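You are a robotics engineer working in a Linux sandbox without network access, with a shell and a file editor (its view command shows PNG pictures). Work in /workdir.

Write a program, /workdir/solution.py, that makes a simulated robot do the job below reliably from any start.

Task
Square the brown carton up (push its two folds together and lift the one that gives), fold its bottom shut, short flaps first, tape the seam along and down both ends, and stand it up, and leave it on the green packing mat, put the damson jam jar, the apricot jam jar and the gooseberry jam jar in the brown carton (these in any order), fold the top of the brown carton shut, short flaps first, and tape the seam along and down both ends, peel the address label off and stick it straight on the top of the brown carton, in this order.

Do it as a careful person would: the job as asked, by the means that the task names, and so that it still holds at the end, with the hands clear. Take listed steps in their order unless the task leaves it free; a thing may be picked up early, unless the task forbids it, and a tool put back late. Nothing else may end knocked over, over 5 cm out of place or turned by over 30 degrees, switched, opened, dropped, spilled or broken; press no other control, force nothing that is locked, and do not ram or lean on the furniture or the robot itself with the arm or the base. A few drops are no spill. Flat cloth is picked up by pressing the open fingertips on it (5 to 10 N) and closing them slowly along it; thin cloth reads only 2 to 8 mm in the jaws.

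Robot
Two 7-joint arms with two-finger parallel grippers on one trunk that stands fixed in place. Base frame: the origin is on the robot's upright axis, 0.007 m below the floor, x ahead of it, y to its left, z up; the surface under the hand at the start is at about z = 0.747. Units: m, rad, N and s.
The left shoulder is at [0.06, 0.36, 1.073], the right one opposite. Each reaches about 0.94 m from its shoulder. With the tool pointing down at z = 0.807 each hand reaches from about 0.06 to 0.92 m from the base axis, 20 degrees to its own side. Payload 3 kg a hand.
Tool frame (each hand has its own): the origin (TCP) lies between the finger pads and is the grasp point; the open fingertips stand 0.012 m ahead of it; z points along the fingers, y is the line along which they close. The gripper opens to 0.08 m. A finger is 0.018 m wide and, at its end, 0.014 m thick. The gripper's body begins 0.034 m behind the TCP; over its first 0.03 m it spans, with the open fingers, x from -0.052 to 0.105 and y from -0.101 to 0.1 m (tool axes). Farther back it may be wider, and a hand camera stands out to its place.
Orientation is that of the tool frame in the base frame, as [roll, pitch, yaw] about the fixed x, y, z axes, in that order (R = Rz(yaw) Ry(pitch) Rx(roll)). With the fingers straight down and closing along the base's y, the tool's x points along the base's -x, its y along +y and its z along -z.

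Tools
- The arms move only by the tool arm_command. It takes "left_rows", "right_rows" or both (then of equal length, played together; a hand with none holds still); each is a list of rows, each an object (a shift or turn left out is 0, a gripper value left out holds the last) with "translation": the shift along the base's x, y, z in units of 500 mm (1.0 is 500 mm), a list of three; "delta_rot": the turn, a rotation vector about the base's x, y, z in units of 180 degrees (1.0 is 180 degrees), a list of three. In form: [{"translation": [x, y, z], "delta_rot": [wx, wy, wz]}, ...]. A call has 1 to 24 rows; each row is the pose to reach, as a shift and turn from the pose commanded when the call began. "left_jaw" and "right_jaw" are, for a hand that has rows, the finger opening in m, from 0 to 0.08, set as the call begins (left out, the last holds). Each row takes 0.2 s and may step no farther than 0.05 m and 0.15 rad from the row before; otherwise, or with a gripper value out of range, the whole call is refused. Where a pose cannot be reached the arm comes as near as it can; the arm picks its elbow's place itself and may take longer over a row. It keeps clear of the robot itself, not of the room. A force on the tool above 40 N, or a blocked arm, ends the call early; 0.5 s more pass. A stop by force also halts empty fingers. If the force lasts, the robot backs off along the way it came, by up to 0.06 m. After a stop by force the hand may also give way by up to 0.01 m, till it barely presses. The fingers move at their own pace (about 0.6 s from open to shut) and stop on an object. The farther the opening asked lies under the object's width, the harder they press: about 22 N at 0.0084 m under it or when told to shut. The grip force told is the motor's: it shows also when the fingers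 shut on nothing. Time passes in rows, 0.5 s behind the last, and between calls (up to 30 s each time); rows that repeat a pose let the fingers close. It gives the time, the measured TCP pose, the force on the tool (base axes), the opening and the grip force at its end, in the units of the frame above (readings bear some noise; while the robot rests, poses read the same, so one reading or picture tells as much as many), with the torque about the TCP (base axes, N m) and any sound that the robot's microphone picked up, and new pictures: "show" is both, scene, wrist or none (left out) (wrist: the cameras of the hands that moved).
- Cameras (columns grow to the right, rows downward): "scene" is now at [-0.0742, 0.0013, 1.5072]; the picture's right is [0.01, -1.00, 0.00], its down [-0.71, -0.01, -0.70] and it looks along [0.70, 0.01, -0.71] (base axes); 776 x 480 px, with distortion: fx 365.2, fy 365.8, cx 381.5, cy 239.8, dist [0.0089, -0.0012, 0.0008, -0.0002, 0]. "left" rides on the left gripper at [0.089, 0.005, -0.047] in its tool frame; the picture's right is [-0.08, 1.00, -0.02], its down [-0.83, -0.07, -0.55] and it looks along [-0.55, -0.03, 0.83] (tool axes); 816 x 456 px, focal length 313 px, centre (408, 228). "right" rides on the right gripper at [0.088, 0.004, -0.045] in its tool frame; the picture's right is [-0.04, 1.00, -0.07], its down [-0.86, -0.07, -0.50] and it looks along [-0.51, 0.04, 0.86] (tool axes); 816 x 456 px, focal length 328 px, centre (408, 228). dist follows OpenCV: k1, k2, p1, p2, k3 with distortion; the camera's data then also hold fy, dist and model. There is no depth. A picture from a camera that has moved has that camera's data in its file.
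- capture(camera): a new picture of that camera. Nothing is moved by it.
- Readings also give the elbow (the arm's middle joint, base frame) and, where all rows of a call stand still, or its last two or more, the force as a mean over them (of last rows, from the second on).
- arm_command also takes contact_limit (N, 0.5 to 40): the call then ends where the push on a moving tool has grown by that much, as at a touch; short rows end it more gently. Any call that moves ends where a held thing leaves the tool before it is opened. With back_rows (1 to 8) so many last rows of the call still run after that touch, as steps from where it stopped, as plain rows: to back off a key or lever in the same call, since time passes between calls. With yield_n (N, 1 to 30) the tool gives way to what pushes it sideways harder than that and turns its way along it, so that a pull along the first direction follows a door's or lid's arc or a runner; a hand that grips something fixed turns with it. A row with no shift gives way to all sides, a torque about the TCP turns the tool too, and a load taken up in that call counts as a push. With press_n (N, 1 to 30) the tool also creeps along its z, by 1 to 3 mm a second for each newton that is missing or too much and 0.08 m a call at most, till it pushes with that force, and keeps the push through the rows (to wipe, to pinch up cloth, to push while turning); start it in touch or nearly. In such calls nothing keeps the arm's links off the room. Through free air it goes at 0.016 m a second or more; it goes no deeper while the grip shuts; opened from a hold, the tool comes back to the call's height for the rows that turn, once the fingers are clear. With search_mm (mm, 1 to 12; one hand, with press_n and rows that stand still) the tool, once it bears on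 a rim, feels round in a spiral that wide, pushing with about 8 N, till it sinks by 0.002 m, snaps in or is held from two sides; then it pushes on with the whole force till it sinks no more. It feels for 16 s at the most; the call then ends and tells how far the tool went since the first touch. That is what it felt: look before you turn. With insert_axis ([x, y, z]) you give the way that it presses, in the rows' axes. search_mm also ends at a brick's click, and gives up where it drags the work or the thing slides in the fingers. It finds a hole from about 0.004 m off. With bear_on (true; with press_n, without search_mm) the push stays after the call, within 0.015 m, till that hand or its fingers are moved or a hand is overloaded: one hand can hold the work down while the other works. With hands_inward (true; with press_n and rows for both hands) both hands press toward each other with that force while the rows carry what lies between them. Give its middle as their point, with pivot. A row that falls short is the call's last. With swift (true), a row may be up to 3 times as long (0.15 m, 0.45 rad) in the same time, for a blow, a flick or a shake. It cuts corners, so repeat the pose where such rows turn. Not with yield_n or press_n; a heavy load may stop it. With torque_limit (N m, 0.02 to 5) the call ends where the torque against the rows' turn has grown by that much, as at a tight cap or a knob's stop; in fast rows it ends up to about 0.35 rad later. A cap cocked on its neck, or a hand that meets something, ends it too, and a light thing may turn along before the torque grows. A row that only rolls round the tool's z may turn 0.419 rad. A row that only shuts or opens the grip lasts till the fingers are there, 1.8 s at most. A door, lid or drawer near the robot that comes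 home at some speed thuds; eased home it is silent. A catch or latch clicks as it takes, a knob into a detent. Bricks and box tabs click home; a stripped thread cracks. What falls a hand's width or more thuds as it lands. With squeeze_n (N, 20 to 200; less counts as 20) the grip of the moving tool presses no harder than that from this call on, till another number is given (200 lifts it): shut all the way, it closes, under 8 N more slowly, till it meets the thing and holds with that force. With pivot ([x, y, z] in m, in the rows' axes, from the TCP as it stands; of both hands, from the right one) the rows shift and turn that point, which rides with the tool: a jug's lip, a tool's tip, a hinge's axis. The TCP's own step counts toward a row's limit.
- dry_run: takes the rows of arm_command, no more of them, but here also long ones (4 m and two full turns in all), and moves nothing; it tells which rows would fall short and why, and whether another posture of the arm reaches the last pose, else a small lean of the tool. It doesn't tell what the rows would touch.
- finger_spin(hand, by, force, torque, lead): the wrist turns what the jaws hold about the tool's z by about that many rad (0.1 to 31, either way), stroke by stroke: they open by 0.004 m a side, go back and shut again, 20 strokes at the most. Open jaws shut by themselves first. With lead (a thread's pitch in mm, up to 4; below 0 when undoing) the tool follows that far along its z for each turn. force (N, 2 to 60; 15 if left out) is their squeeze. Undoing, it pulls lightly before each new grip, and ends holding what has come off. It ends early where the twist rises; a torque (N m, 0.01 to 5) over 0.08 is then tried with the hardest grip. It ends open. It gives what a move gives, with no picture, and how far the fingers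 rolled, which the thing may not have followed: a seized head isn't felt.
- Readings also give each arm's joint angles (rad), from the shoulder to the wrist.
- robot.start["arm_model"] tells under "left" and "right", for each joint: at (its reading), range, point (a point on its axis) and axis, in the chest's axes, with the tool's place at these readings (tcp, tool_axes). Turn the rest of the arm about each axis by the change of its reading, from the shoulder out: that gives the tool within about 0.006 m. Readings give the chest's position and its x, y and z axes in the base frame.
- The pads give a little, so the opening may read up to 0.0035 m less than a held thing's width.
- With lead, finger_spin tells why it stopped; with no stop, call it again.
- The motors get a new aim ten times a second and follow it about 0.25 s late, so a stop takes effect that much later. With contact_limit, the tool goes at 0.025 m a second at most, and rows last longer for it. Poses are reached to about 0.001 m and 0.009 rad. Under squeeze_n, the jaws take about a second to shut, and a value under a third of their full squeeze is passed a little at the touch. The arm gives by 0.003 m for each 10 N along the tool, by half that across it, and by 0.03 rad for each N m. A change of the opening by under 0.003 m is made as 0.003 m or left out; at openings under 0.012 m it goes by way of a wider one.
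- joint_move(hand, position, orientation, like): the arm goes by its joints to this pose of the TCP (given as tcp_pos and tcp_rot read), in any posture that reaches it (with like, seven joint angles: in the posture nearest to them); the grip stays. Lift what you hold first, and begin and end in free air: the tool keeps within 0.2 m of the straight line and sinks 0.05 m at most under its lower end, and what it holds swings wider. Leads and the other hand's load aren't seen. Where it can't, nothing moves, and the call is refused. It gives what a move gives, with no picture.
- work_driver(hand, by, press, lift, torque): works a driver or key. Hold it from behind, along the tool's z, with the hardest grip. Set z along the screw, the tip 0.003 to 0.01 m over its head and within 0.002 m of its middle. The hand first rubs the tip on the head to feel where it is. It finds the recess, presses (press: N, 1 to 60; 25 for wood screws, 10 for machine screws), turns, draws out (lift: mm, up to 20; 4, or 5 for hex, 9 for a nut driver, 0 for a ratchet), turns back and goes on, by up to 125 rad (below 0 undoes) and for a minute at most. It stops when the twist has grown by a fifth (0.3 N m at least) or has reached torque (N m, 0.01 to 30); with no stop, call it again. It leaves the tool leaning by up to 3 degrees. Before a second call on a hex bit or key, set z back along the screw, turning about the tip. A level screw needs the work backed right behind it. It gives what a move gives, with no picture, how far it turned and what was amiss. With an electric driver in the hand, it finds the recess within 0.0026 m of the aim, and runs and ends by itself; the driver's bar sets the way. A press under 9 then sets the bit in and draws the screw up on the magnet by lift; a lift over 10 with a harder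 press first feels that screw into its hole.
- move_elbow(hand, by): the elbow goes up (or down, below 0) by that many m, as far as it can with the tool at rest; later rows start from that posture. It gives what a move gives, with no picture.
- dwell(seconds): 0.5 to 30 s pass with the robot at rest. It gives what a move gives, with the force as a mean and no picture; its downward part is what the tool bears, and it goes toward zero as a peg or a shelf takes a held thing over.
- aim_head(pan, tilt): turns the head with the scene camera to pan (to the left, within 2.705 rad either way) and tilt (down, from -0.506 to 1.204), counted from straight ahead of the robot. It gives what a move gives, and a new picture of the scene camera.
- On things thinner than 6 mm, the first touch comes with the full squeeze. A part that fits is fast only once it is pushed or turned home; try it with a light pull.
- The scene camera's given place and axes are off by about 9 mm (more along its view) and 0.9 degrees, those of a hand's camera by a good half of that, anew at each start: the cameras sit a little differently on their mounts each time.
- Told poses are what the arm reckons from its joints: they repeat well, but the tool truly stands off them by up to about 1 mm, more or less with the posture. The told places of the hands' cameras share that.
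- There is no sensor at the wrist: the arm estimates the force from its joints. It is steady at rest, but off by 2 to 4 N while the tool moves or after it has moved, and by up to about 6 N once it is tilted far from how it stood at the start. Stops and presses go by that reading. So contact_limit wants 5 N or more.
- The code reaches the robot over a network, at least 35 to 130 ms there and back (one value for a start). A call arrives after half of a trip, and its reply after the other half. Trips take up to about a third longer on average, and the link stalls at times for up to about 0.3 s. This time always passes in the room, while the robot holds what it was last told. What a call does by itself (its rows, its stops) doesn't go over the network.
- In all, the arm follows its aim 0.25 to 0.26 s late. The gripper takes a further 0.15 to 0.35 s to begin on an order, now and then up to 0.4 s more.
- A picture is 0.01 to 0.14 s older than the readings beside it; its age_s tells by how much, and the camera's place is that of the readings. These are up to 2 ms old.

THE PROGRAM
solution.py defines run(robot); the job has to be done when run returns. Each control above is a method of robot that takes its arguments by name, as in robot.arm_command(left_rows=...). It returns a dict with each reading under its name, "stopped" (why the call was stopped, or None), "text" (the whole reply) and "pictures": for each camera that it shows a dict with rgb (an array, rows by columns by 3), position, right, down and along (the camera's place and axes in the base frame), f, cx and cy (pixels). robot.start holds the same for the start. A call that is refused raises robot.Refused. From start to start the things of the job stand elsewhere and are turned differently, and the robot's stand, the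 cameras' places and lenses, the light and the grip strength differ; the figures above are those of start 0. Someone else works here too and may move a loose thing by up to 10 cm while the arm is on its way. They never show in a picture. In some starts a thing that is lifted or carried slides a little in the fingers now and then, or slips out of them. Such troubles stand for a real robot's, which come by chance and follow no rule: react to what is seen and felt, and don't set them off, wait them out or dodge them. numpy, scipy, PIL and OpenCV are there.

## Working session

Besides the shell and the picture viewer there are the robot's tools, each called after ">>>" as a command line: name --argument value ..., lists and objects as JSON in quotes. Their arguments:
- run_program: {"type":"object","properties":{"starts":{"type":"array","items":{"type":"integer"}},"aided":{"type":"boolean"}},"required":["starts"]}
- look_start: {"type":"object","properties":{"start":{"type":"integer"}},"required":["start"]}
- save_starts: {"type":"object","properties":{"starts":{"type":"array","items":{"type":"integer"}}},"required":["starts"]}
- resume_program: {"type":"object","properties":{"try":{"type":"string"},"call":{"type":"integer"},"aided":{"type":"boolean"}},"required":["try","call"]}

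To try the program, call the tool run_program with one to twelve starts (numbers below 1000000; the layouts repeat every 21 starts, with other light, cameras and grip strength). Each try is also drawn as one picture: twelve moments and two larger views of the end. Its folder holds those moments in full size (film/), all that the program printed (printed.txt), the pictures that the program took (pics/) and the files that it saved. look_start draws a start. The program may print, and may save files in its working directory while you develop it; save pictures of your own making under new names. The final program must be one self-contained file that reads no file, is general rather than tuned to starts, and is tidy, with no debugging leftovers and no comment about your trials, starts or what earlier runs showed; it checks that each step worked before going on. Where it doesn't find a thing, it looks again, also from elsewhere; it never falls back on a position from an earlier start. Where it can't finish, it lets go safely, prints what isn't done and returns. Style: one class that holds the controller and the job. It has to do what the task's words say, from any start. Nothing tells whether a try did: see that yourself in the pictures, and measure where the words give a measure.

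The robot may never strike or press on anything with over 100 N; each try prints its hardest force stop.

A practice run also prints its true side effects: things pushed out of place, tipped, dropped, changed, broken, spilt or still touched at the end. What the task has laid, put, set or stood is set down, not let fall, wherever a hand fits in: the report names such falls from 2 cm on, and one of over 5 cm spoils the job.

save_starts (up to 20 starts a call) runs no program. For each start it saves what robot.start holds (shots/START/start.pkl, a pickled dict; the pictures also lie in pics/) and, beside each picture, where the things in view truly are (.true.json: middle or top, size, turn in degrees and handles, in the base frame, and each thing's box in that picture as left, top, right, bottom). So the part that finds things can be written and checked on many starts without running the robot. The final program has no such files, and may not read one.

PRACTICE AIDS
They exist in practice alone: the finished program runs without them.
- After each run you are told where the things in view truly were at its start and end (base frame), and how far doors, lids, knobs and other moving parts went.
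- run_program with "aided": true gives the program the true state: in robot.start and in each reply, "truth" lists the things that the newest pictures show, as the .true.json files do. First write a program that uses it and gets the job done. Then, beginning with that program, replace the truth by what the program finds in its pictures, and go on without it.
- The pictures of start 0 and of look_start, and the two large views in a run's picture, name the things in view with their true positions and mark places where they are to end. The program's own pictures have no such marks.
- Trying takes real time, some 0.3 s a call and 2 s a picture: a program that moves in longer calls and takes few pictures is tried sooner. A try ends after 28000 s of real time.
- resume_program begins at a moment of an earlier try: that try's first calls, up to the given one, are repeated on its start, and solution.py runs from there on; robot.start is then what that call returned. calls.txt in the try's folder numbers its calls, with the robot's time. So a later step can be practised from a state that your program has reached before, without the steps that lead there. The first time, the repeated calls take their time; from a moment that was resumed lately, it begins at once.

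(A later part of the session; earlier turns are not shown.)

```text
truly, at the start (base frame, m): brown carton middle [0.746, -0.003, 0.743], turned -95.0 degrees; green packing mat top [0.725, -0.038, 0.741], turned -91.0 degrees; damson jam jar middle [0.557, -0.114, 0.772], turned 89.0 degrees; brown carton inside top [0.704, 0.001, 0.814], turned -95.0 degrees; apricot jam jar middle [0.664, -0.269, 0.772], turned -26.0 degrees; gooseberry jam jar middle [0.908, -0.211, 0.772], turned -105.0 degrees; address label middle [0.698, 0.215, 0.816], turned -95.0 degrees; brown carton right bottom flap middle [0.652, -0.166, 0.745], turned to -0.0 degrees (shut 90.0, open 0.0); brown carton back bottom flap middle [0.651, -0.135, 0.752], turned to 0.0 degrees (shut 90.0, open 0.0); label feeder middle [0.737, 0.211, 0.778], turned -95.0 degrees; brown carton back wall middle [0.734, -0.142, 0.752], turned to 178.0 degrees (shut 90.0, open 0.0); brown carton left bottom flap middle [0.669, 0.034, 0.749], turned to 0.0 degrees (shut 90.0, open 0.0); brown carton front bottom flap middle [0.662, 0.004, 0.743], turned to 0.0 degrees (shut 90.0, open 0.0); brown carton back top flap middle [0.818, -0.149, 0.752], turned to 0.0 degrees (shut 90.0, open 0.0); brown carton left wall middle [0.748, 0.027, 0.749], turned to 2.0 degrees (shut 90.0, open 0.0); red tape gun middle [0.815, -0.411, 0.77], turned 39.0 degrees
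truly, at the end (base frame, m): brown carton middle [0.695, 0.001, 0.791], turned -4.0 degrees; address label middle [0.656, -0.035, 0.841], turned -93.0 degrees; label feeder middle [0.737, 0.211, 0.778], turned -95.0 degrees; brown carton back top flap middle [0.69, -0.107, 0.839], turned to 90.2 degrees (shut 90.0, open 0.0); brown carton front top flap middle [0.692, -0.034, 0.839], turned to 90.2 degrees (shut 90.0, open 0.0); brown carton back wall middle [0.687, -0.142, 0.791], turned to 91.0 degrees (shut 90.0, open 0.0); brown carton left top flap middle [0.625, -0.066, 0.835], turned to 89.9 degrees (shut 90.0, open 0.0); brown carton right top flap middle [0.757, -0.075, 0.835], turned to 89.9 degrees (shut 90.0, open 0.0); red tape gun middle [0.814, -0.411, 0.77], turned 40.0 degrees; brown carton left wall middle [0.589, -0.064, 0.791], turned to 89.0 degrees (shut 90.0, open 0.0); brown carton right wall middle [0.793, -0.077, 0.791], turned to 89.0 degrees (shut 90.0, open 0.0); brown carton front bottom flap middle [0.692, -0.034, 0.743], turned to 90.0 degrees (shut 90.0, open 0.0)
truly, parts that move: brown carton right bottom flap turns from 90 (shut) to 0 (open) degrees: -0 at the start, -0 to 152.5 on the way, 89.7 at the end; brown carton back bottom flap turns from 90 (shut) to 0 (open) degrees: 0 at the start, -0.2 to 90.5 on the way, 90 at the end; brown carton back wall turns from 90 (shut) to 0 (open) degrees: 178 at the start, 45 to 178 on the way, 91 at the end; brown carton left bottom flap turns from 90 (shut) to 0 (open) degrees: 0 at the start, 0 to 149.1 on the way, 89.7 at the end; brown carton front bottom flap turns from 90 (shut) to 0 (open) degrees: 0 at the start, 0 to 90.4 on the way, 90 at the end; brown carton back top flap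 turns from 90 (shut) to 0 (open) degrees: 0 at the start, -103.9 to 90.3 on the way, 90.2 at the end; brown carton left wall turns from 90 (shut) to 0 (open) degrees: 2 at the start, 2 to 135 on the way, 89 at the end; brown carton front top flap turns from 90 (shut) to 0 (open) degrees: 0 at the start, -102.2 to 90.3 on the way, 90.2 at the end
The carton is packed, taped and labelled.

start 113: the program ran to its end; ended at 996 s after 578 calls; force stops 0; side effects: none; picture: runs/071_start113/film.png
truly, at the start (base frame, m): green packing mat top [0.702, -0.071, 0.73], turned -95.0 degrees; damson jam jar middle [0.834, -0.316, 0.762], turned 130.0 degrees; brown carton inside top [0.665, 0.051, 0.804], turned -114.0 degrees; apricot jam jar middle [0.629, -0.288, 0.762], turned 12.0 degrees; gooseberry jam jar middle [0.745, -0.276, 0.762], turned -61.0 degrees; address label middle [0.75, 0.24, 0.805], turned -65.0 degrees; brown carton left bottom flap middle [0.643, 0.093, 0.738], turned to 0.0 degrees (shut 90.0, open 0.0); brown carton front bottom flap middle [0.627, 0.067, 0.732], turned to 0.0 degrees (shut 90.0, open 0.0); red tape gun middle [0.675, -0.482, 0.759], turned 6.0 degrees; brown carton right wall middle [0.635, -0.122, 0.734], turned to 2.0 degrees (shut 90.0, open 0.0); brown carton left wall middle [0.716, 0.061, 0.738], turned to 2.0 degrees (shut 90.0, open 0.0); brown carton back bottom flap middle [0.571, -0.061, 0.741], turned to 0.0 degrees (shut 90.0, open 0.0); brown carton right top flap middle [0.708, -0.154, 0.734], turned to -0.0 degrees (shut 90.0, open 0.0); brown carton right bottom flap middle [0.562, -0.09, 0.734], turned to -0.0 degrees (shut 90.0, open 0.0); brown carton back wall middle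 [0.647, -0.094, 0.741], turned to 178.0 degrees (shut 90.0, open 0.0); brown carton back top flap middle [0.724, -0.128, 0.741], turned to 0.0 degrees (shut 90.0, open 0.0)
truly, at the end (base frame, m): brown carton middle [0.675, 0.011, 0.78], turned -3.0 degrees; address label middle [0.636, -0.026, 0.83], turned -93.0 degrees; brown carton front top flap middle [0.673, -0.025, 0.828], turned to 90.2 degrees (shut 90.0, open 0.0); brown carton back top flap middle [0.671, -0.097, 0.828], turned to 90.2 degrees (shut 90.0, open 0.0); brown carton back wall middle [0.669, -0.133, 0.78], turned to 90.6 degrees (shut 90.0, open 0.0); label feeder middle [0.786, 0.256, 0.768], turned -65.0 degrees; brown carton left top flap middle [0.606, -0.057, 0.825], turned to 89.9 degrees (shut 90.0, open 0.0); brown carton right top flap middle [0.738, -0.065, 0.825], turned to 89.9 degrees (shut 90.0, open 0.0); red tape gun middle [0.677, -0.482, 0.759], turned 6.0 degrees; brown carton left wall middle [0.57, -0.056, 0.78], turned to 89.4 degrees (shut 90.0, open 0.0); brown carton right wall middle [0.774, -0.067, 0.78], turned to 89.4 degrees (shut 90.0, open 0.0)
truly, parts that move: brown carton left bottom flap turns from 90 (shut) to 0 (open) degrees: 0 at the start, 0 to 151.8 on the way, 89.7 at the end; brown carton front bottom flap turns from 90 (shut) to 0 (open) degrees: 0 at the start, 0 to 90.4 on the way, 90 at the end; brown carton right wall turns from 90 (shut) to 0 (open) degrees: 2 at the start, 2 to 135 on the way, 89.4 at the end; brown carton left wall turns from 90 (shut) to 0 (open) degrees: 2 at the start, 2 to 135 on the way, 89.4 at the end; brown carton back bottom flap turns from 90 (shut) to 0 (open) degrees: 0 at the start, -0.4 to 90.4 on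 the way, 90 at the end; brown carton right top flap turns from 90 (shut) to 0 (open) degrees: -0 at the start, -0 to 90 on the way, 89.9 at the end; brown carton right bottom flap turns from 90 (shut) to 0 (open) degrees: -0 at the start, -0 to 150 on the way, 89.7 at the end; brown carton back wall turns from 90 (shut) to 0 (open) degrees: 178 at the start, 45 to 178 on the way, 90.6 at the end
The carton is packed, taped and labelled.

start 114: the program ran to its end; ended at 1159 s after 724 calls; force stops 0; side effects: none; picture: runs/071_start114/film.png
truly, at the start (base frame, m): brown carton middle [0.683, -0.007, 0.74], turned -84.0 degrees; green packing mat top [0.713, -0.11, 0.738], turned -94.0 degrees; damson jam jar middle [0.548, -0.326, 0.77], turned -116.0 degrees; brown carton inside top [0.641, -0.012, 0.812], turned -84.0 degrees; apricot jam jar middle [0.641, -0.34, 0.77], turned -97.0 degrees; gooseberry jam jar middle [0.726, -0.354, 0.77], turned 58.0 degrees; address label middle [0.719, 0.229, 0.814], turned -131.0 degrees; label feeder middle [0.748, 0.203, 0.776], turned -131.0 degrees; brown carton left bottom flap middle [0.6, 0.014, 0.747], turned to 0.0 degrees (shut 90.0, open 0.0); brown carton left wall middle [0.68, 0.023, 0.747], turned to 2.0 degrees (shut 90.0, open 0.0); brown carton front bottom flap middle [0.6, -0.016, 0.74], turned to 0.0 degrees (shut 90.0, open 0.0); brown carton right bottom flap middle [0.621, -0.185, 0.743], turned to -0.0 degrees (shut 90.0, open 0.0); brown carton back bottom flap middle [0.614, -0.155, 0.749], turned to 0.0 degrees (shut 90.0, open 0.0); brown carton left top flap middle [0.759, 0.031, 0.747], turned to 0.0 degrees (shut 90.0, open 0.0); brown carton front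 top flap middle [0.766, 0.002, 0.74], turned to 0.0 degrees (shut 90.0, open 0.0); red tape gun middle [0.715, -0.502, 0.767], turned 58.0 degrees
truly, at the end (base frame, m): brown carton middle [0.686, -0.028, 0.788], turned -3.0 degrees; address label middle [0.646, -0.063, 0.838], turned -93.0 degrees; brown carton back top flap middle [0.679, -0.136, 0.836], turned to 90.2 degrees (shut 90.0, open 0.0); brown carton front top flap middle [0.684, -0.064, 0.836], turned to 90.2 degrees (shut 90.0, open 0.0); label feeder middle [0.748, 0.203, 0.776], turned -131.0 degrees; brown carton back wall middle [0.677, -0.171, 0.788], turned to 89.8 degrees (shut 90.0, open 0.0); brown carton left top flap middle [0.615, -0.096, 0.833], turned to 89.9 degrees (shut 90.0, open 0.0); red tape gun middle [0.719, -0.498, 0.767], turned 58.0 degrees; brown carton right top flap middle [0.747, -0.103, 0.833], turned to 89.9 degrees (shut 90.0, open 0.0); brown carton left wall middle [0.579, -0.094, 0.788], turned to 90.2 degrees (shut 90.0, open 0.0); brown carton right wall middle [0.783, -0.106, 0.788], turned to 90.2 degrees (shut 90.0, open 0.0)
truly, parts that move: brown carton left bottom flap turns from 90 (shut) to 0 (open) degrees: 0 at the start, 0 to 153.6 on the way, 89.7 at the end; brown carton left wall turns from 90 (shut) to 0 (open) degrees: 2 at the start, 2 to 135 on the way, 90.2 at the end; brown carton front bottom flap turns from 90 (shut) to 0 (open) degrees: 0 at the start, 0 to 90.5 on the way, 90.1 at the end; brown carton right bottom flap turns from 90 (shut) to 0 (open) degrees: -0 at the start, -0 to 147.6 on the way, 89.7 at the end; brown carton back bottom flap turns from 90 (shut) to 0 (open) degrees: 0 at the start, -0.1 to 90.5 on the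 way, 90 at the end; brown carton left top flap turns from 90 (shut) to 0 (open) degrees: 0 at the start, -106 to 90 on the way, 89.9 at the end; brown carton front top flap turns from 90 (shut) to 0 (open) degrees: 0 at the start, -104 to 90.4 on the way, 90.2 at the end; brown carton back wall turns from 90 (shut) to 0 (open) degrees: 178 at the start, 45 to 178 on the way, 89.8 at the end
The carton is packed, taped and labelled.

start 116: the program ran to its end; ended at 451 s after 303 calls; force stops 0; side effects: none; picture: runs/071_start116/film.png
truly, at the start (base frame, m): brown carton middle [0.696, 0.057, 0.739], turned -99.0 degrees; green packing mat top [0.732, -0.029, 0.737], turned -93.0 degrees; damson jam jar middle [0.572, -0.25, 0.769], turned 46.0 degrees; brown carton inside top [0.654, 0.064, 0.811], turned -99.0 degrees; apricot jam jar middle [0.682, -0.257, 0.769], turned -90.0 degrees; gooseberry jam jar middle [0.752, -0.269, 0.769], turned -86.0 degrees; address label middle [0.678, 0.269, 0.812], turned -93.0 degrees; label feeder middle [0.717, 0.267, 0.775], turned -93.0 degrees; brown carton right bottom flap middle [0.589, -0.097, 0.742], turned to -0.0 degrees (shut 90.0, open 0.0); brown carton back bottom flap middle [0.59, -0.067, 0.748], turned to 0.0 degrees (shut 90.0, open 0.0); brown carton right wall middle [0.668, -0.111, 0.742], turned to 2.0 degrees (shut 90.0, open 0.0); brown carton left bottom flap middle [0.622, 0.1, 0.745], turned to 0.0 degrees (shut 90.0, open 0.0); brown carton back wall middle [0.673, -0.081, 0.748], turned to 178.0 degrees (shut 90.0, open 0.0); brown carton left wall middle [0.701, 0.087, 0.745], turned to 2.0 degrees (shut 90.0, open 0.0); brown carton front bottom flap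 middle [0.613, 0.071, 0.739], turned to 0.0 degrees (shut 90.0, open 0.0); red tape gun middle [0.765, -0.396, 0.766], turned 0.0 degrees
truly, at the end (base frame, m): brown carton middle [0.673, -0.003, 0.856], turned -177.0 degrees; green packing mat top [0.732, -0.029, 0.737], turned -93.0 degrees; damson jam jar middle [0.552, -0.637, 0.769], turned 46.0 degrees; brown carton inside top [0.677, -0.074, 0.898], turned -177.0 degrees; apricot jam jar middle [0.634, -0.64, 0.769], turned -90.0 degrees; gooseberry jam jar middle [0.713, -0.644, 0.769], turned -86.0 degrees; address label middle [0.678, 0.269, 0.812], turned -93.0 degrees; brown carton back bottom flap middle [0.675, -0.118, 0.926], turned to 53.1 degrees (shut 90.0, open 0.0); brown carton right bottom flap middle [0.609, -0.078, 0.899], turned to 92.6 degrees (shut 90.0, open 0.0); brown carton back wall middle [0.677, -0.146, 0.856], turned to 91.3 degrees (shut 90.0, open 0.0); brown carton front bottom flap middle [0.675, -0.031, 0.926], turned to 53.2 degrees (shut 90.0, open 0.0); brown carton right wall middle [0.573, -0.079, 0.856], turned to 88.7 degrees (shut 90.0, open 0.0); brown carton left bottom flap middle [0.741, -0.071, 0.901], turned to 89.9 degrees (shut 90.0, open 0.0); label feeder middle [0.717, 0.267, 0.775], turned -93.0 degrees
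truly, parts that move: brown carton right bottom flap turns from 90 (shut) to 0 (open) degrees: -0 at the start, -0 to 153.3 on the way, 92.6 at the end; brown carton back bottom flap turns from 90 (shut) to 0 (open) degrees: 0 at the start, -0.5 to 90.5 on the way, 53.1 at the end; brown carton right wall turns from 90 (shut) to 0 (open) degrees: 2 at the start, 2 to 135 on the way, 88.7 at the end; brown carton left bottom flap turns from 90 (shut) to 0 (open) degrees: 0 at the start, 0 to 149 on the way, 89.9 at the end; brown carton back wall turns from 90 (shut) to 0 (open) degrees: 178 at the start, 45 to 178 on the way, 91.3 at the end; brown carton left wall turns from 90 (shut) to 0 (open) degrees: 2 at the start, 2 to 135 on the way, 88.7 at the end; brown carton front bottom flap turns from 90 (shut) to 0 (open) degrees: 0 at the start, 0 to 90.4 on the way, 53.2 at the end; brown carton right top flap turns from 90 (shut) to 0 (open) degrees: -0 at the start, -0 to 0.1 on the way, 0.1 at the end
Not done (the tape gun is not to be found): tape its bottom, stand it on the mat, put the jars in, fold its top shut, tape its top, stick the label on

start 121: the program ran to its end; ended at 974 s after 577 calls; force stops 0; side effects: none; picture: runs/071_start121/film.png
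truly, at the start (base frame, m): green packing mat top [0.724, -0.019, 0.735], turned -84.0 degrees; damson jam jar middle [0.626, -0.257, 0.766], turned -78.0 degrees; brown carton inside top [0.665, 0.045, 0.809], turned -84.0 degrees; apricot jam jar middle [0.699, -0.243, 0.766], turned -124.0 degrees; gooseberry jam jar middle [0.601, -0.333, 0.766], turned -88.0 degrees; address label middle [0.625, 0.267, 0.81], turned -84.0 degrees; brown carton left bottom flap middle [0.624, 0.071, 0.743], turned to 0.0 degrees (shut 90.0, open 0.0); label feeder middle [0.664, 0.271, 0.773], turned -84.0 degrees; brown carton right bottom flap middle [0.645, -0.128, 0.739], turned to -0.0 degrees (shut 90.0, open 0.0); brown carton front bottom flap middle [0.623, 0.041, 0.737], turned to 0.0 degrees (shut 90.0, open 0.0); brown carton back bottom flap middle [0.638, -0.099, 0.746], turned to 0.0 degrees (shut 90.0, open 0.0); brown carton left wall middle [0.703, 0.079, 0.743], turned to 2.0 degrees (shut 90.0, open 0.0); brown carton back wall middle [0.721, -0.09, 0.746], turned to 178.0 degrees (shut 90.0, open 0.0); brown carton left top flap middle [0.783, 0.087, 0.743], turned to 0.0 degrees (shut 90.0, open 0.0); brown carton front top flap middle [0.79, 0.058, 0.737], turned to 0.0 degrees (shut 90.0, open 0.0); brown carton back top flap middle [0.804, -0.081, 0.746], turned to 0.0 degrees (shut 90.0, open 0.0)
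truly, at the end (base frame, m): brown carton middle [0.698, 0.011, 0.785], turned -4.0 degrees; green packing mat top [0.724, -0.019, 0.735], turned -84.0 degrees; address label middle [0.659, -0.022, 0.835], turned -96.0 degrees; label feeder middle [0.664, 0.271, 0.773], turned -84.0 degrees; brown carton front top flap middle [0.695, -0.024, 0.833], turned to 90.2 degrees (shut 90.0, open 0.0); brown carton back top flap middle [0.689, -0.096, 0.833], turned to 90.2 degrees (shut 90.0, open 0.0); brown carton back wall middle [0.687, -0.132, 0.785], turned to 90.2 degrees (shut 90.0, open 0.0); brown carton left top flap middle [0.626, -0.055, 0.829], turned to 89.9 degrees (shut 90.0, open 0.0); brown carton right top flap middle [0.758, -0.065, 0.829], turned to 89.9 degrees (shut 90.0, open 0.0); red tape gun middle [0.816, -0.381, 0.764], turned -14.0 degrees; brown carton left wall middle [0.591, -0.052, 0.785], turned to 89.8 degrees (shut 90.0, open 0.0); brown carton right wall middle [0.794, -0.068, 0.785], turned to 89.8 degrees (shut 90.0, open 0.0)
truly, parts that move: brown carton left bottom flap turns from 90 (shut) to 0 (open) degrees: 0 at the start, 0 to 153.8 on the way, 89.7 at the end; brown carton right bottom flap turns from 90 (shut) to 0 (open) degrees: -0 at the start, -0 to 146.2 on the way, 89.7 at the end; brown carton front bottom flap turns from 90 (shut) to 0 (open) degrees: 0 at the start, 0 to 90.5 on the way, 90 at the end; brown carton back bottom flap turns from 90 (shut) to 0 (open) degrees: 0 at the start, -0.2 to 90.5 on the way, 90 at the end; brown carton left wall turns from 90 (shut) to 0 (open) degrees: 2 at the start, 2 to 135 on the way, 89.8 at the end; brown carton back wall turns from 90 (shut) to 0 (open) degrees: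 178 at the start, 45 to 178 on the way, 90.2 at the end; brown carton left top flap turns from 90 (shut) to 0 (open) degrees: 0 at the start, -106.2 to 90 on the way, 89.9 at the end; brown carton front top flap turns from 90 (shut) to 0 (open) degrees: 0 at the start, -103.6 to 90.3 on the way, 90.2 at the end
The carton is packed, taped and labelled.

start 123: the program ran to its end; ended at 1020 s after 610 calls; force stops 0; side effects: none; picture: runs/071_start123/film.png
truly, at the start (base frame, m): brown carton middle [0.738, 0.058, 0.737], turned -103.0 degrees; green packing mat top [0.74, -0.016, 0.735], turned -96.0 degrees; damson jam jar middle [0.61, -0.222, 0.767], turned 102.0 degrees; brown carton inside top [0.697, 0.068, 0.809], turned -103.0 degrees; apricot jam jar middle [0.725, -0.255, 0.767], turned -107.0 degrees; gooseberry jam jar middle [0.889, -0.26, 0.767], turned -126.0 degrees; address label middle [0.615, 0.266, 0.81], turned -99.0 degrees; label feeder middle [0.654, 0.26, 0.773], turned -99.0 degrees; brown carton right wall middle [0.699, -0.108, 0.74], turned to 2.0 degrees (shut 90.0, open 0.0); brown carton right bottom flap middle [0.621, -0.089, 0.74], turned to -0.0 degrees (shut 90.0, open 0.0); brown carton back wall middle [0.706, -0.078, 0.746], turned to 178.0 degrees (shut 90.0, open 0.0); brown carton back bottom flap middle [0.624, -0.059, 0.746], turned to 0.0 degrees (shut 90.0, open 0.0); brown carton right top flap middle [0.777, -0.126, 0.74], turned to -0.0 degrees (shut 90.0, open 0.0); brown carton left bottom flap middle [0.668, 0.106, 0.743], turned to 0.0 degrees (shut 90.0, open 0.0); brown carton back top flap middle [0.787, -0.098, 0.746], turned to 0.0 degrees (shut 90.0, open 0.0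); red tape gun middle [0.812, -0.415, 0.764], turned -23.0 degrees
truly, at the end (base frame, m): brown carton middle [0.704, -0.012, 0.785], turned -4.0 degrees; green packing mat top [0.74, -0.016, 0.735], turned -96.0 degrees; address label middle [0.664, -0.046, 0.835], turned -94.0 degrees; brown carton back top flap middle [0.696, -0.12, 0.833], turned to 90.2 degrees (shut 90.0, open 0.0); brown carton front top flap middle [0.701, -0.047, 0.833], turned to 90.2 degrees (shut 90.0, open 0.0); label feeder middle [0.654, 0.26, 0.773], turned -99.0 degrees; brown carton back wall middle [0.693, -0.155, 0.785], turned to 90.0 degrees (shut 90.0, open 0.0); brown carton left top flap middle [0.632, -0.079, 0.83], turned to 89.9 degrees (shut 90.0, open 0.0); brown carton right top flap middle [0.764, -0.088, 0.83], turned to 89.9 degrees (shut 90.0, open 0.0); red tape gun middle [0.813, -0.416, 0.764], turned -22.0 degrees; brown carton left wall middle [0.597, -0.076, 0.785], turned to 90.0 degrees (shut 90.0, open 0.0); brown carton right wall middle [0.8, -0.091, 0.785], turned to 90.0 degrees (shut 90.0, open 0.0)
truly, parts that move: brown carton right wall turns from 90 (shut) to 0 (open) degrees: 2 at the start, 2 to 135 on the way, 90 at the end; brown carton right bottom flap turns from 90 (shut) to 0 (open) degrees: -0 at the start, -0.1 to 153 on the way, 89.7 at the end; brown carton back wall turns from 90 (shut) to 0 (open) degrees: 178 at the start, 45 to 178 on the way, 90 at the end; brown carton back bottom flap turns from 90 (shut) to 0 (open) degrees: 0 at the start, -0.3 to 90.5 on the way, 90 at the end; brown carton right top flap turns from 90 (shut) to 0 (open) degrees: -0 at the start, -0 to 90 on the way, 89.9 at the end; brown carton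 left bottom flap turns from 90 (shut) to 0 (open) degrees: 0 at the start, 0 to 151 on the way, 89.7 at the end; brown carton back top flap turns from 90 (shut) to 0 (open) degrees: 0 at the start, -104.3 to 90.3 on the way, 90.2 at the end; brown carton front bottom flap turns from 90 (shut) to 0 (open) degrees: 0 at the start, 0 to 90.5 on the way, 90 at the end
The carton is packed, taped and labelled.

start 125: the program ran to its end; ended at 955 s after 559 calls; force stops 0; side effects: none; picture: runs/071_start125/film.png
truly, at the start (base frame, m): brown carton middle [0.687, 0.124, 0.747], turned -71.0 degrees; green packing mat top [0.731, 0.043, 0.746], turned -94.0 degrees; damson jam jar middle [0.584, -0.192, 0.776], turned -86.0 degrees; brown carton inside top [0.647, 0.111, 0.819], turned -71.0 degrees; apricot jam jar middle [0.726, -0.194, 0.776], turned 155.0 degrees; gooseberry jam jar middle [0.811, -0.208, 0.776], turned -66.0 degrees; address label middle [0.729, 0.313, 0.821], turned -81.0 degrees; red tape gun middle [0.701, -0.342, 0.775], turned -32.0 degrees; brown carton left bottom flap middle [0.601, 0.127, 0.754], turned to 0.0 degrees (shut 90.0, open 0.0); brown carton left wall middle [0.677, 0.153, 0.754], turned to 2.0 degrees (shut 90.0, open 0.0); brown carton right bottom flap middle [0.666, -0.062, 0.75], turned to -0.0 degrees (shut 90.0, open 0.0); brown carton front bottom flap middle [0.607, 0.097, 0.747], turned to 0.0 degrees (shut 90.0, open 0.0); brown carton back bottom flap middle [0.652, -0.035, 0.756], turned to 0.0 degrees (shut 90.0, open 0.0); label feeder middle [0.768, 0.319, 0.783], turned -81.0 degrees; brown carton right wall middle [0.741, -0.037, 0.75], turned to 2.0 degrees (shut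 90.0, open 0.0); brown carton left top flap middle [0.753, 0.178, 0.754], turned to 0.0 degrees (shut 90.0, open 0.0)
truly, at the end (base frame, m): brown carton middle [0.697, 0.025, 0.795], turned -5.0 degrees; green packing mat top [0.731, 0.043, 0.746], turned -94.0 degrees; address label middle [0.657, -0.009, 0.846], turned -95.0 degrees; brown carton back top flap middle [0.69, -0.083, 0.844], turned to 90.2 degrees (shut 90.0, open 0.0); brown carton front top flap middle [0.694, -0.01, 0.844], turned to 90.2 degrees (shut 90.0, open 0.0); red tape gun middle [0.702, -0.343, 0.775], turned -32.0 degrees; brown carton back wall middle [0.687, -0.118, 0.795], turned to 90.8 degrees (shut 90.0, open 0.0); brown carton left top flap middle [0.626, -0.041, 0.84], turned to 89.9 degrees (shut 90.0, open 0.0); label feeder middle [0.768, 0.319, 0.783], turned -81.0 degrees; brown carton right top flap middle [0.758, -0.052, 0.84], turned to 89.9 degrees (shut 90.0, open 0.0); brown carton left wall middle [0.59, -0.039, 0.795], turned to 89.2 degrees (shut 90.0, open 0.0); brown carton right wall middle [0.794, -0.055, 0.795], turned to 89.2 degrees (shut 90.0, open 0.0); leaflet middle [1.005, 0.082, 0.878], turned -81.0 degrees
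truly, parts that move: brown carton left bottom flap turns from 90 (shut) to 0 (open) degrees: 0 at the start, 0 to 150.4 on the way, 89.7 at the end; brown carton left wall turns from 90 (shut) to 0 (open) degrees: 2 at the start, 2 to 135 on the way, 89.2 at the end; brown carton right bottom flap turns from 90 (shut) to 0 (open) degrees: -0 at the start, -0 to 152.1 on the way, 89.7 at the end; brown carton front bottom flap turns from 90 (shut) to 0 (open) degrees: 0 at the start, 0 to 90.4 on the way, 90.1 at the end; brown carton back bottom flap turns from 90 (shut) to 0 (open) degrees: 0 at the start, -0.3 to 90.5 on the way, 90.1 at the end; brown carton right wall turns from 90 (shut) to 0 (open) degrees: 2 at the start, 2 to 135 on the way, 89.2 at the end; brown carton left top flap turns from 90 (shut) to 0 (open) degrees: 0 at the start, -105.8 to 90 on the way, 89.9 at the end; brown carton back wall turns from 90 (shut) to 0 (open) degrees: 178 at the start, 45 to 178 on the way, 90.8 at the end
The carton is packed, taped and labelled.

start 136: the program ran to its end; ended at 955 s after 580 calls; force stops 1, the hardest at 40 N; side effects: none; picture: runs/071_start136/film.png
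truly, at the start (base frame, m): brown carton middle [0.697, -0.089, 0.743], turned -69.0 degrees; green packing mat top [0.73, -0.18, 0.741], turned -96.0 degrees; damson jam jar middle [0.579, -0.387, 0.774], turned -114.0 degrees; brown carton inside top [0.658, -0.104, 0.814], turned -69.0 degrees; apricot jam jar middle [0.553, -0.307, 0.774], turned 146.0 degrees; gooseberry jam jar middle [0.783, -0.447, 0.774], turned 98.0 degrees; address label middle [0.755, 0.119, 0.816], turned -104.0 degrees; brown carton left bottom flap middle [0.611, -0.089, 0.749], turned to 0.0 degrees (shut 90.0, open 0.0); brown carton front bottom flap middle [0.619, -0.119, 0.743], turned to 0.0 degrees (shut 90.0, open 0.0); brown carton left wall middle [0.686, -0.061, 0.749], turned to 2.0 degrees (shut 90.0, open 0.0); brown carton back bottom flap middle [0.669, -0.25, 0.752], turned to 0.0 degrees (shut 90.0, open 0.0); brown carton right bottom flap middle [0.683, -0.276, 0.745], turned to -0.0 degrees (shut 90.0, open 0.0); brown carton left top flap middle [0.761, -0.032, 0.749], turned to 0.0 degrees (shut 90.0, open 0.0); label feeder middle [0.793, 0.11, 0.778], turned -104.0 degrees; red tape gun middle [0.723, -0.586, 0.77], turned 36.0 degrees; brown carton front top flap middle [0.775, -0.059, 0.743], turned to 0.0 degrees (shut 90.0, open 0.0)
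truly, at the end (base frame, m): brown carton middle [0.702, -0.111, 0.791], turned -4.0 degrees; address label middle [0.665, -0.145, 0.841], turned -94.0 degrees; brown carton back top flap middle [0.697, -0.219, 0.839], turned to 90.2 degrees (shut 90.0, open 0.0); brown carton front top flap middle [0.7, -0.147, 0.839], turned to 90.2 degrees (shut 90.0, open 0.0); label feeder middle [0.793, 0.11, 0.778], turned -104.0 degrees; brown carton back wall middle [0.695, -0.254, 0.791], turned to 91.1 degrees (shut 90.0, open 0.0); brown carton left top flap middle [0.632, -0.177, 0.835], turned to 89.8 degrees (shut 90.0, open 0.0); brown carton right top flap middle [0.764, -0.188, 0.835], turned to 89.8 degrees (shut 90.0, open 0.0); red tape gun middle [0.723, -0.587, 0.77], turned 37.0 degrees; brown carton left wall middle [0.597, -0.176, 0.791], turned to 88.9 degrees (shut 90.0, open 0.0); brown carton right wall middle [0.8, -0.19, 0.791], turned to 88.9 degrees (shut 90.0, open 0.0)
truly, parts that move: brown carton left bottom flap turns from 90 (shut) to 0 (open) degrees: 0 at the start, 0 to 150.1 on the way, 89.7 at the end; brown carton front bottom flap turns from 90 (shut) to 0 (open) degrees: 0 at the start, 0 to 90.4 on the way, 90 at the end; brown carton left wall turns from 90 (shut) to 0 (open) degrees: 2 at the start, 2 to 135 on the way, 88.9 at the end; brown carton back bottom flap turns from 90 (shut) to 0 (open) degrees: 0 at the start, -0.6 to 90.4 on the way, 90 at the end; brown carton right bottom flap turns from 90 (shut) to 0 (open) degrees: -0 at the start, -0 to 152.2 on the way, 89.7 at the end; brown carton left top flap turns from 90 (shut) to 0 (open) degrees: 0 at the start, -104.7 to 90 on the way, 89.8 at the end; brown carton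 front top flap turns from 90 (shut) to 0 (open) degrees: 0 at the start, -102.7 to 90.3 on the way, 90.2 at the end; brown carton back wall turns from 90 (shut) to 0 (open) degrees: 178 at the start, 45 to 178 on the way, 91.1 at the end
The carton is packed, taped and labelled.

start 141: the program ran to its end; ended at 1003 s after 592 calls; force stops 0; side effects: none; picture: runs/071_start141/film.png
truly, at the start (base frame, m): brown carton middle [0.697, 0.016, 0.741], turned -86.0 degrees; green packing mat top [0.759, -0.054, 0.739], turned -95.0 degrees; damson jam jar middle [0.642, -0.276, 0.77], turned 61.0 degrees; brown carton inside top [0.655, 0.014, 0.812], turned -86.0 degrees; apricot jam jar middle [0.607, -0.381, 0.77], turned -123.0 degrees; gooseberry jam jar middle [0.792, -0.273, 0.77], turned -96.0 degrees; address label middle [0.736, 0.204, 0.814], turned -72.0 degrees; brown carton back bottom flap middle [0.623, -0.129, 0.749], turned to 0.0 degrees (shut 90.0, open 0.0); brown carton right bottom flap middle [0.628, -0.159, 0.743], turned to -0.0 degrees (shut 90.0, open 0.0); label feeder middle [0.774, 0.216, 0.776], turned -72.0 degrees; brown carton left bottom flap middle [0.615, 0.041, 0.747], turned to 0.0 degrees (shut 90.0, open 0.0); brown carton left wall middle [0.695, 0.046, 0.747], turned to 2.0 degrees (shut 90.0, open 0.0); brown carton back wall middle [0.706, -0.123, 0.749], turned to 178.0 degrees (shut 90.0, open 0.0); brown carton front bottom flap middle [0.613, 0.011, 0.741], turned to 0.0 degrees (shut 90.0, open 0.0); brown carton left top flap middle [0.775, 0.052, 0.747], turned to 0.0 degrees (shut 90.0, open 0.0); brown carton front top flap middle [0.781, 0.022, 0.741], turned to 0.0 degrees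 (shut 90.0, open 0.0)
truly, at the end (base frame, m): brown carton middle [0.725, -0.036, 0.789], turned -5.0 degrees; green packing mat top [0.759, -0.054, 0.739], turned -95.0 degrees; address label middle [0.686, -0.069, 0.839], turned -94.0 degrees; brown carton back top flap middle [0.718, -0.143, 0.837], turned to 90.2 degrees (shut 90.0, open 0.0); brown carton front top flap middle [0.722, -0.071, 0.837], turned to 90.2 degrees (shut 90.0, open 0.0); label feeder middle [0.774, 0.216, 0.776], turned -72.0 degrees; brown carton back wall middle [0.715, -0.179, 0.789], turned to 90.5 degrees (shut 90.0, open 0.0); brown carton left top flap middle [0.654, -0.102, 0.833], turned to 89.9 degrees (shut 90.0, open 0.0); brown carton right top flap middle [0.786, -0.113, 0.833], turned to 89.9 degrees (shut 90.0, open 0.0); red tape gun middle [0.847, -0.451, 0.768], turned 4.0 degrees; brown carton left wall middle [0.618, -0.099, 0.789], turned to 89.5 degrees (shut 90.0, open 0.0); brown carton right wall middle [0.821, -0.116, 0.789], turned to 89.5 degrees (shut 90.0, open 0.0); leaflet middle [1.017, 0.022, 0.872], turned -77.0 degrees
truly, parts that move: brown carton back bottom flap turns from 90 (shut) to 0 (open) degrees: 0 at the start, -0.2 to 90.5 on the way, 90 at the end; brown carton right bottom flap turns from 90 (shut) to 0 (open) degrees: -0 at the start, -0 to 152.6 on the way, 89.7 at the end; brown carton left bottom flap turns from 90 (shut) to 0 (open) degrees: 0 at the start, 0 to 150.5 on the way, 89.7 at the end; brown carton left wall turns from 90 (shut) to 0 (open) degrees: 2 at the start, 2 to 135 on the way, 89.5 at the end; brown carton back wall turns from 90 (shut) to 0 (open) degrees: 178 at the start, 45 to 178 on the way, 90.5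 at the end; brown carton front bottom flap turns from 90 (shut) to 0 (open) degrees: 0 at the start, 0 to 90.5 on the way, 90 at the end; brown carton left top flap turns from 90 (shut) to 0 (open) degrees: 0 at the start, -105.1 to 90.1 on the way, 89.9 at the end; brown carton front top flap turns from 90 (shut) to 0 (open) degrees: 0 at the start, -103.2 to 90.3 on the way, 90.2 at the end
The carton is packed, taped and labelled.
```

```bash
cd /workdir/dev; ls ../; ls ../runs 2>/dev/null | tail -20; cat sum.sh; cat lg.sh
```

```text
__pycache__
dev
pics
runs
shots
solution.py
src
start0
069_start118
069_start119
069_start120
069_start122
069_start124
069_start127
069_start133
070_start118
071_start108
071_start109
071_start111
071_start113
071_start114
071_start116
071_start120
071_start121
071_start123
071_start125
071_start136
071_start141
#!/bin/bash
# sum.sh run... : key lines of logs
for r in "$@"; do for d in /workdir/runs/$r; do echo "--- $(basename $d)"; grep -E "${P:-==|TRUE|!|####|felt|slip|cover}" $d/log.txt | sed -E 's/ +/ /g; s/\. / /g; s/; the commanded.*//' | cut -c1-${W:-170}; done; done
#!/bin/bash
# lg.sh RUN from to
awk -v a=$2 -v b=$3 '{ if ($1 ~ /^[0-9]+$/) n=$1; if (n>=a && n<=b) print }' /workdir/runs/$1*/log.txt | sed -E 's/ +/ /g; s/\. / /g; s/\(the readings.*//; s/; the commanded.*//' | cut -c1-${W:-140}
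```

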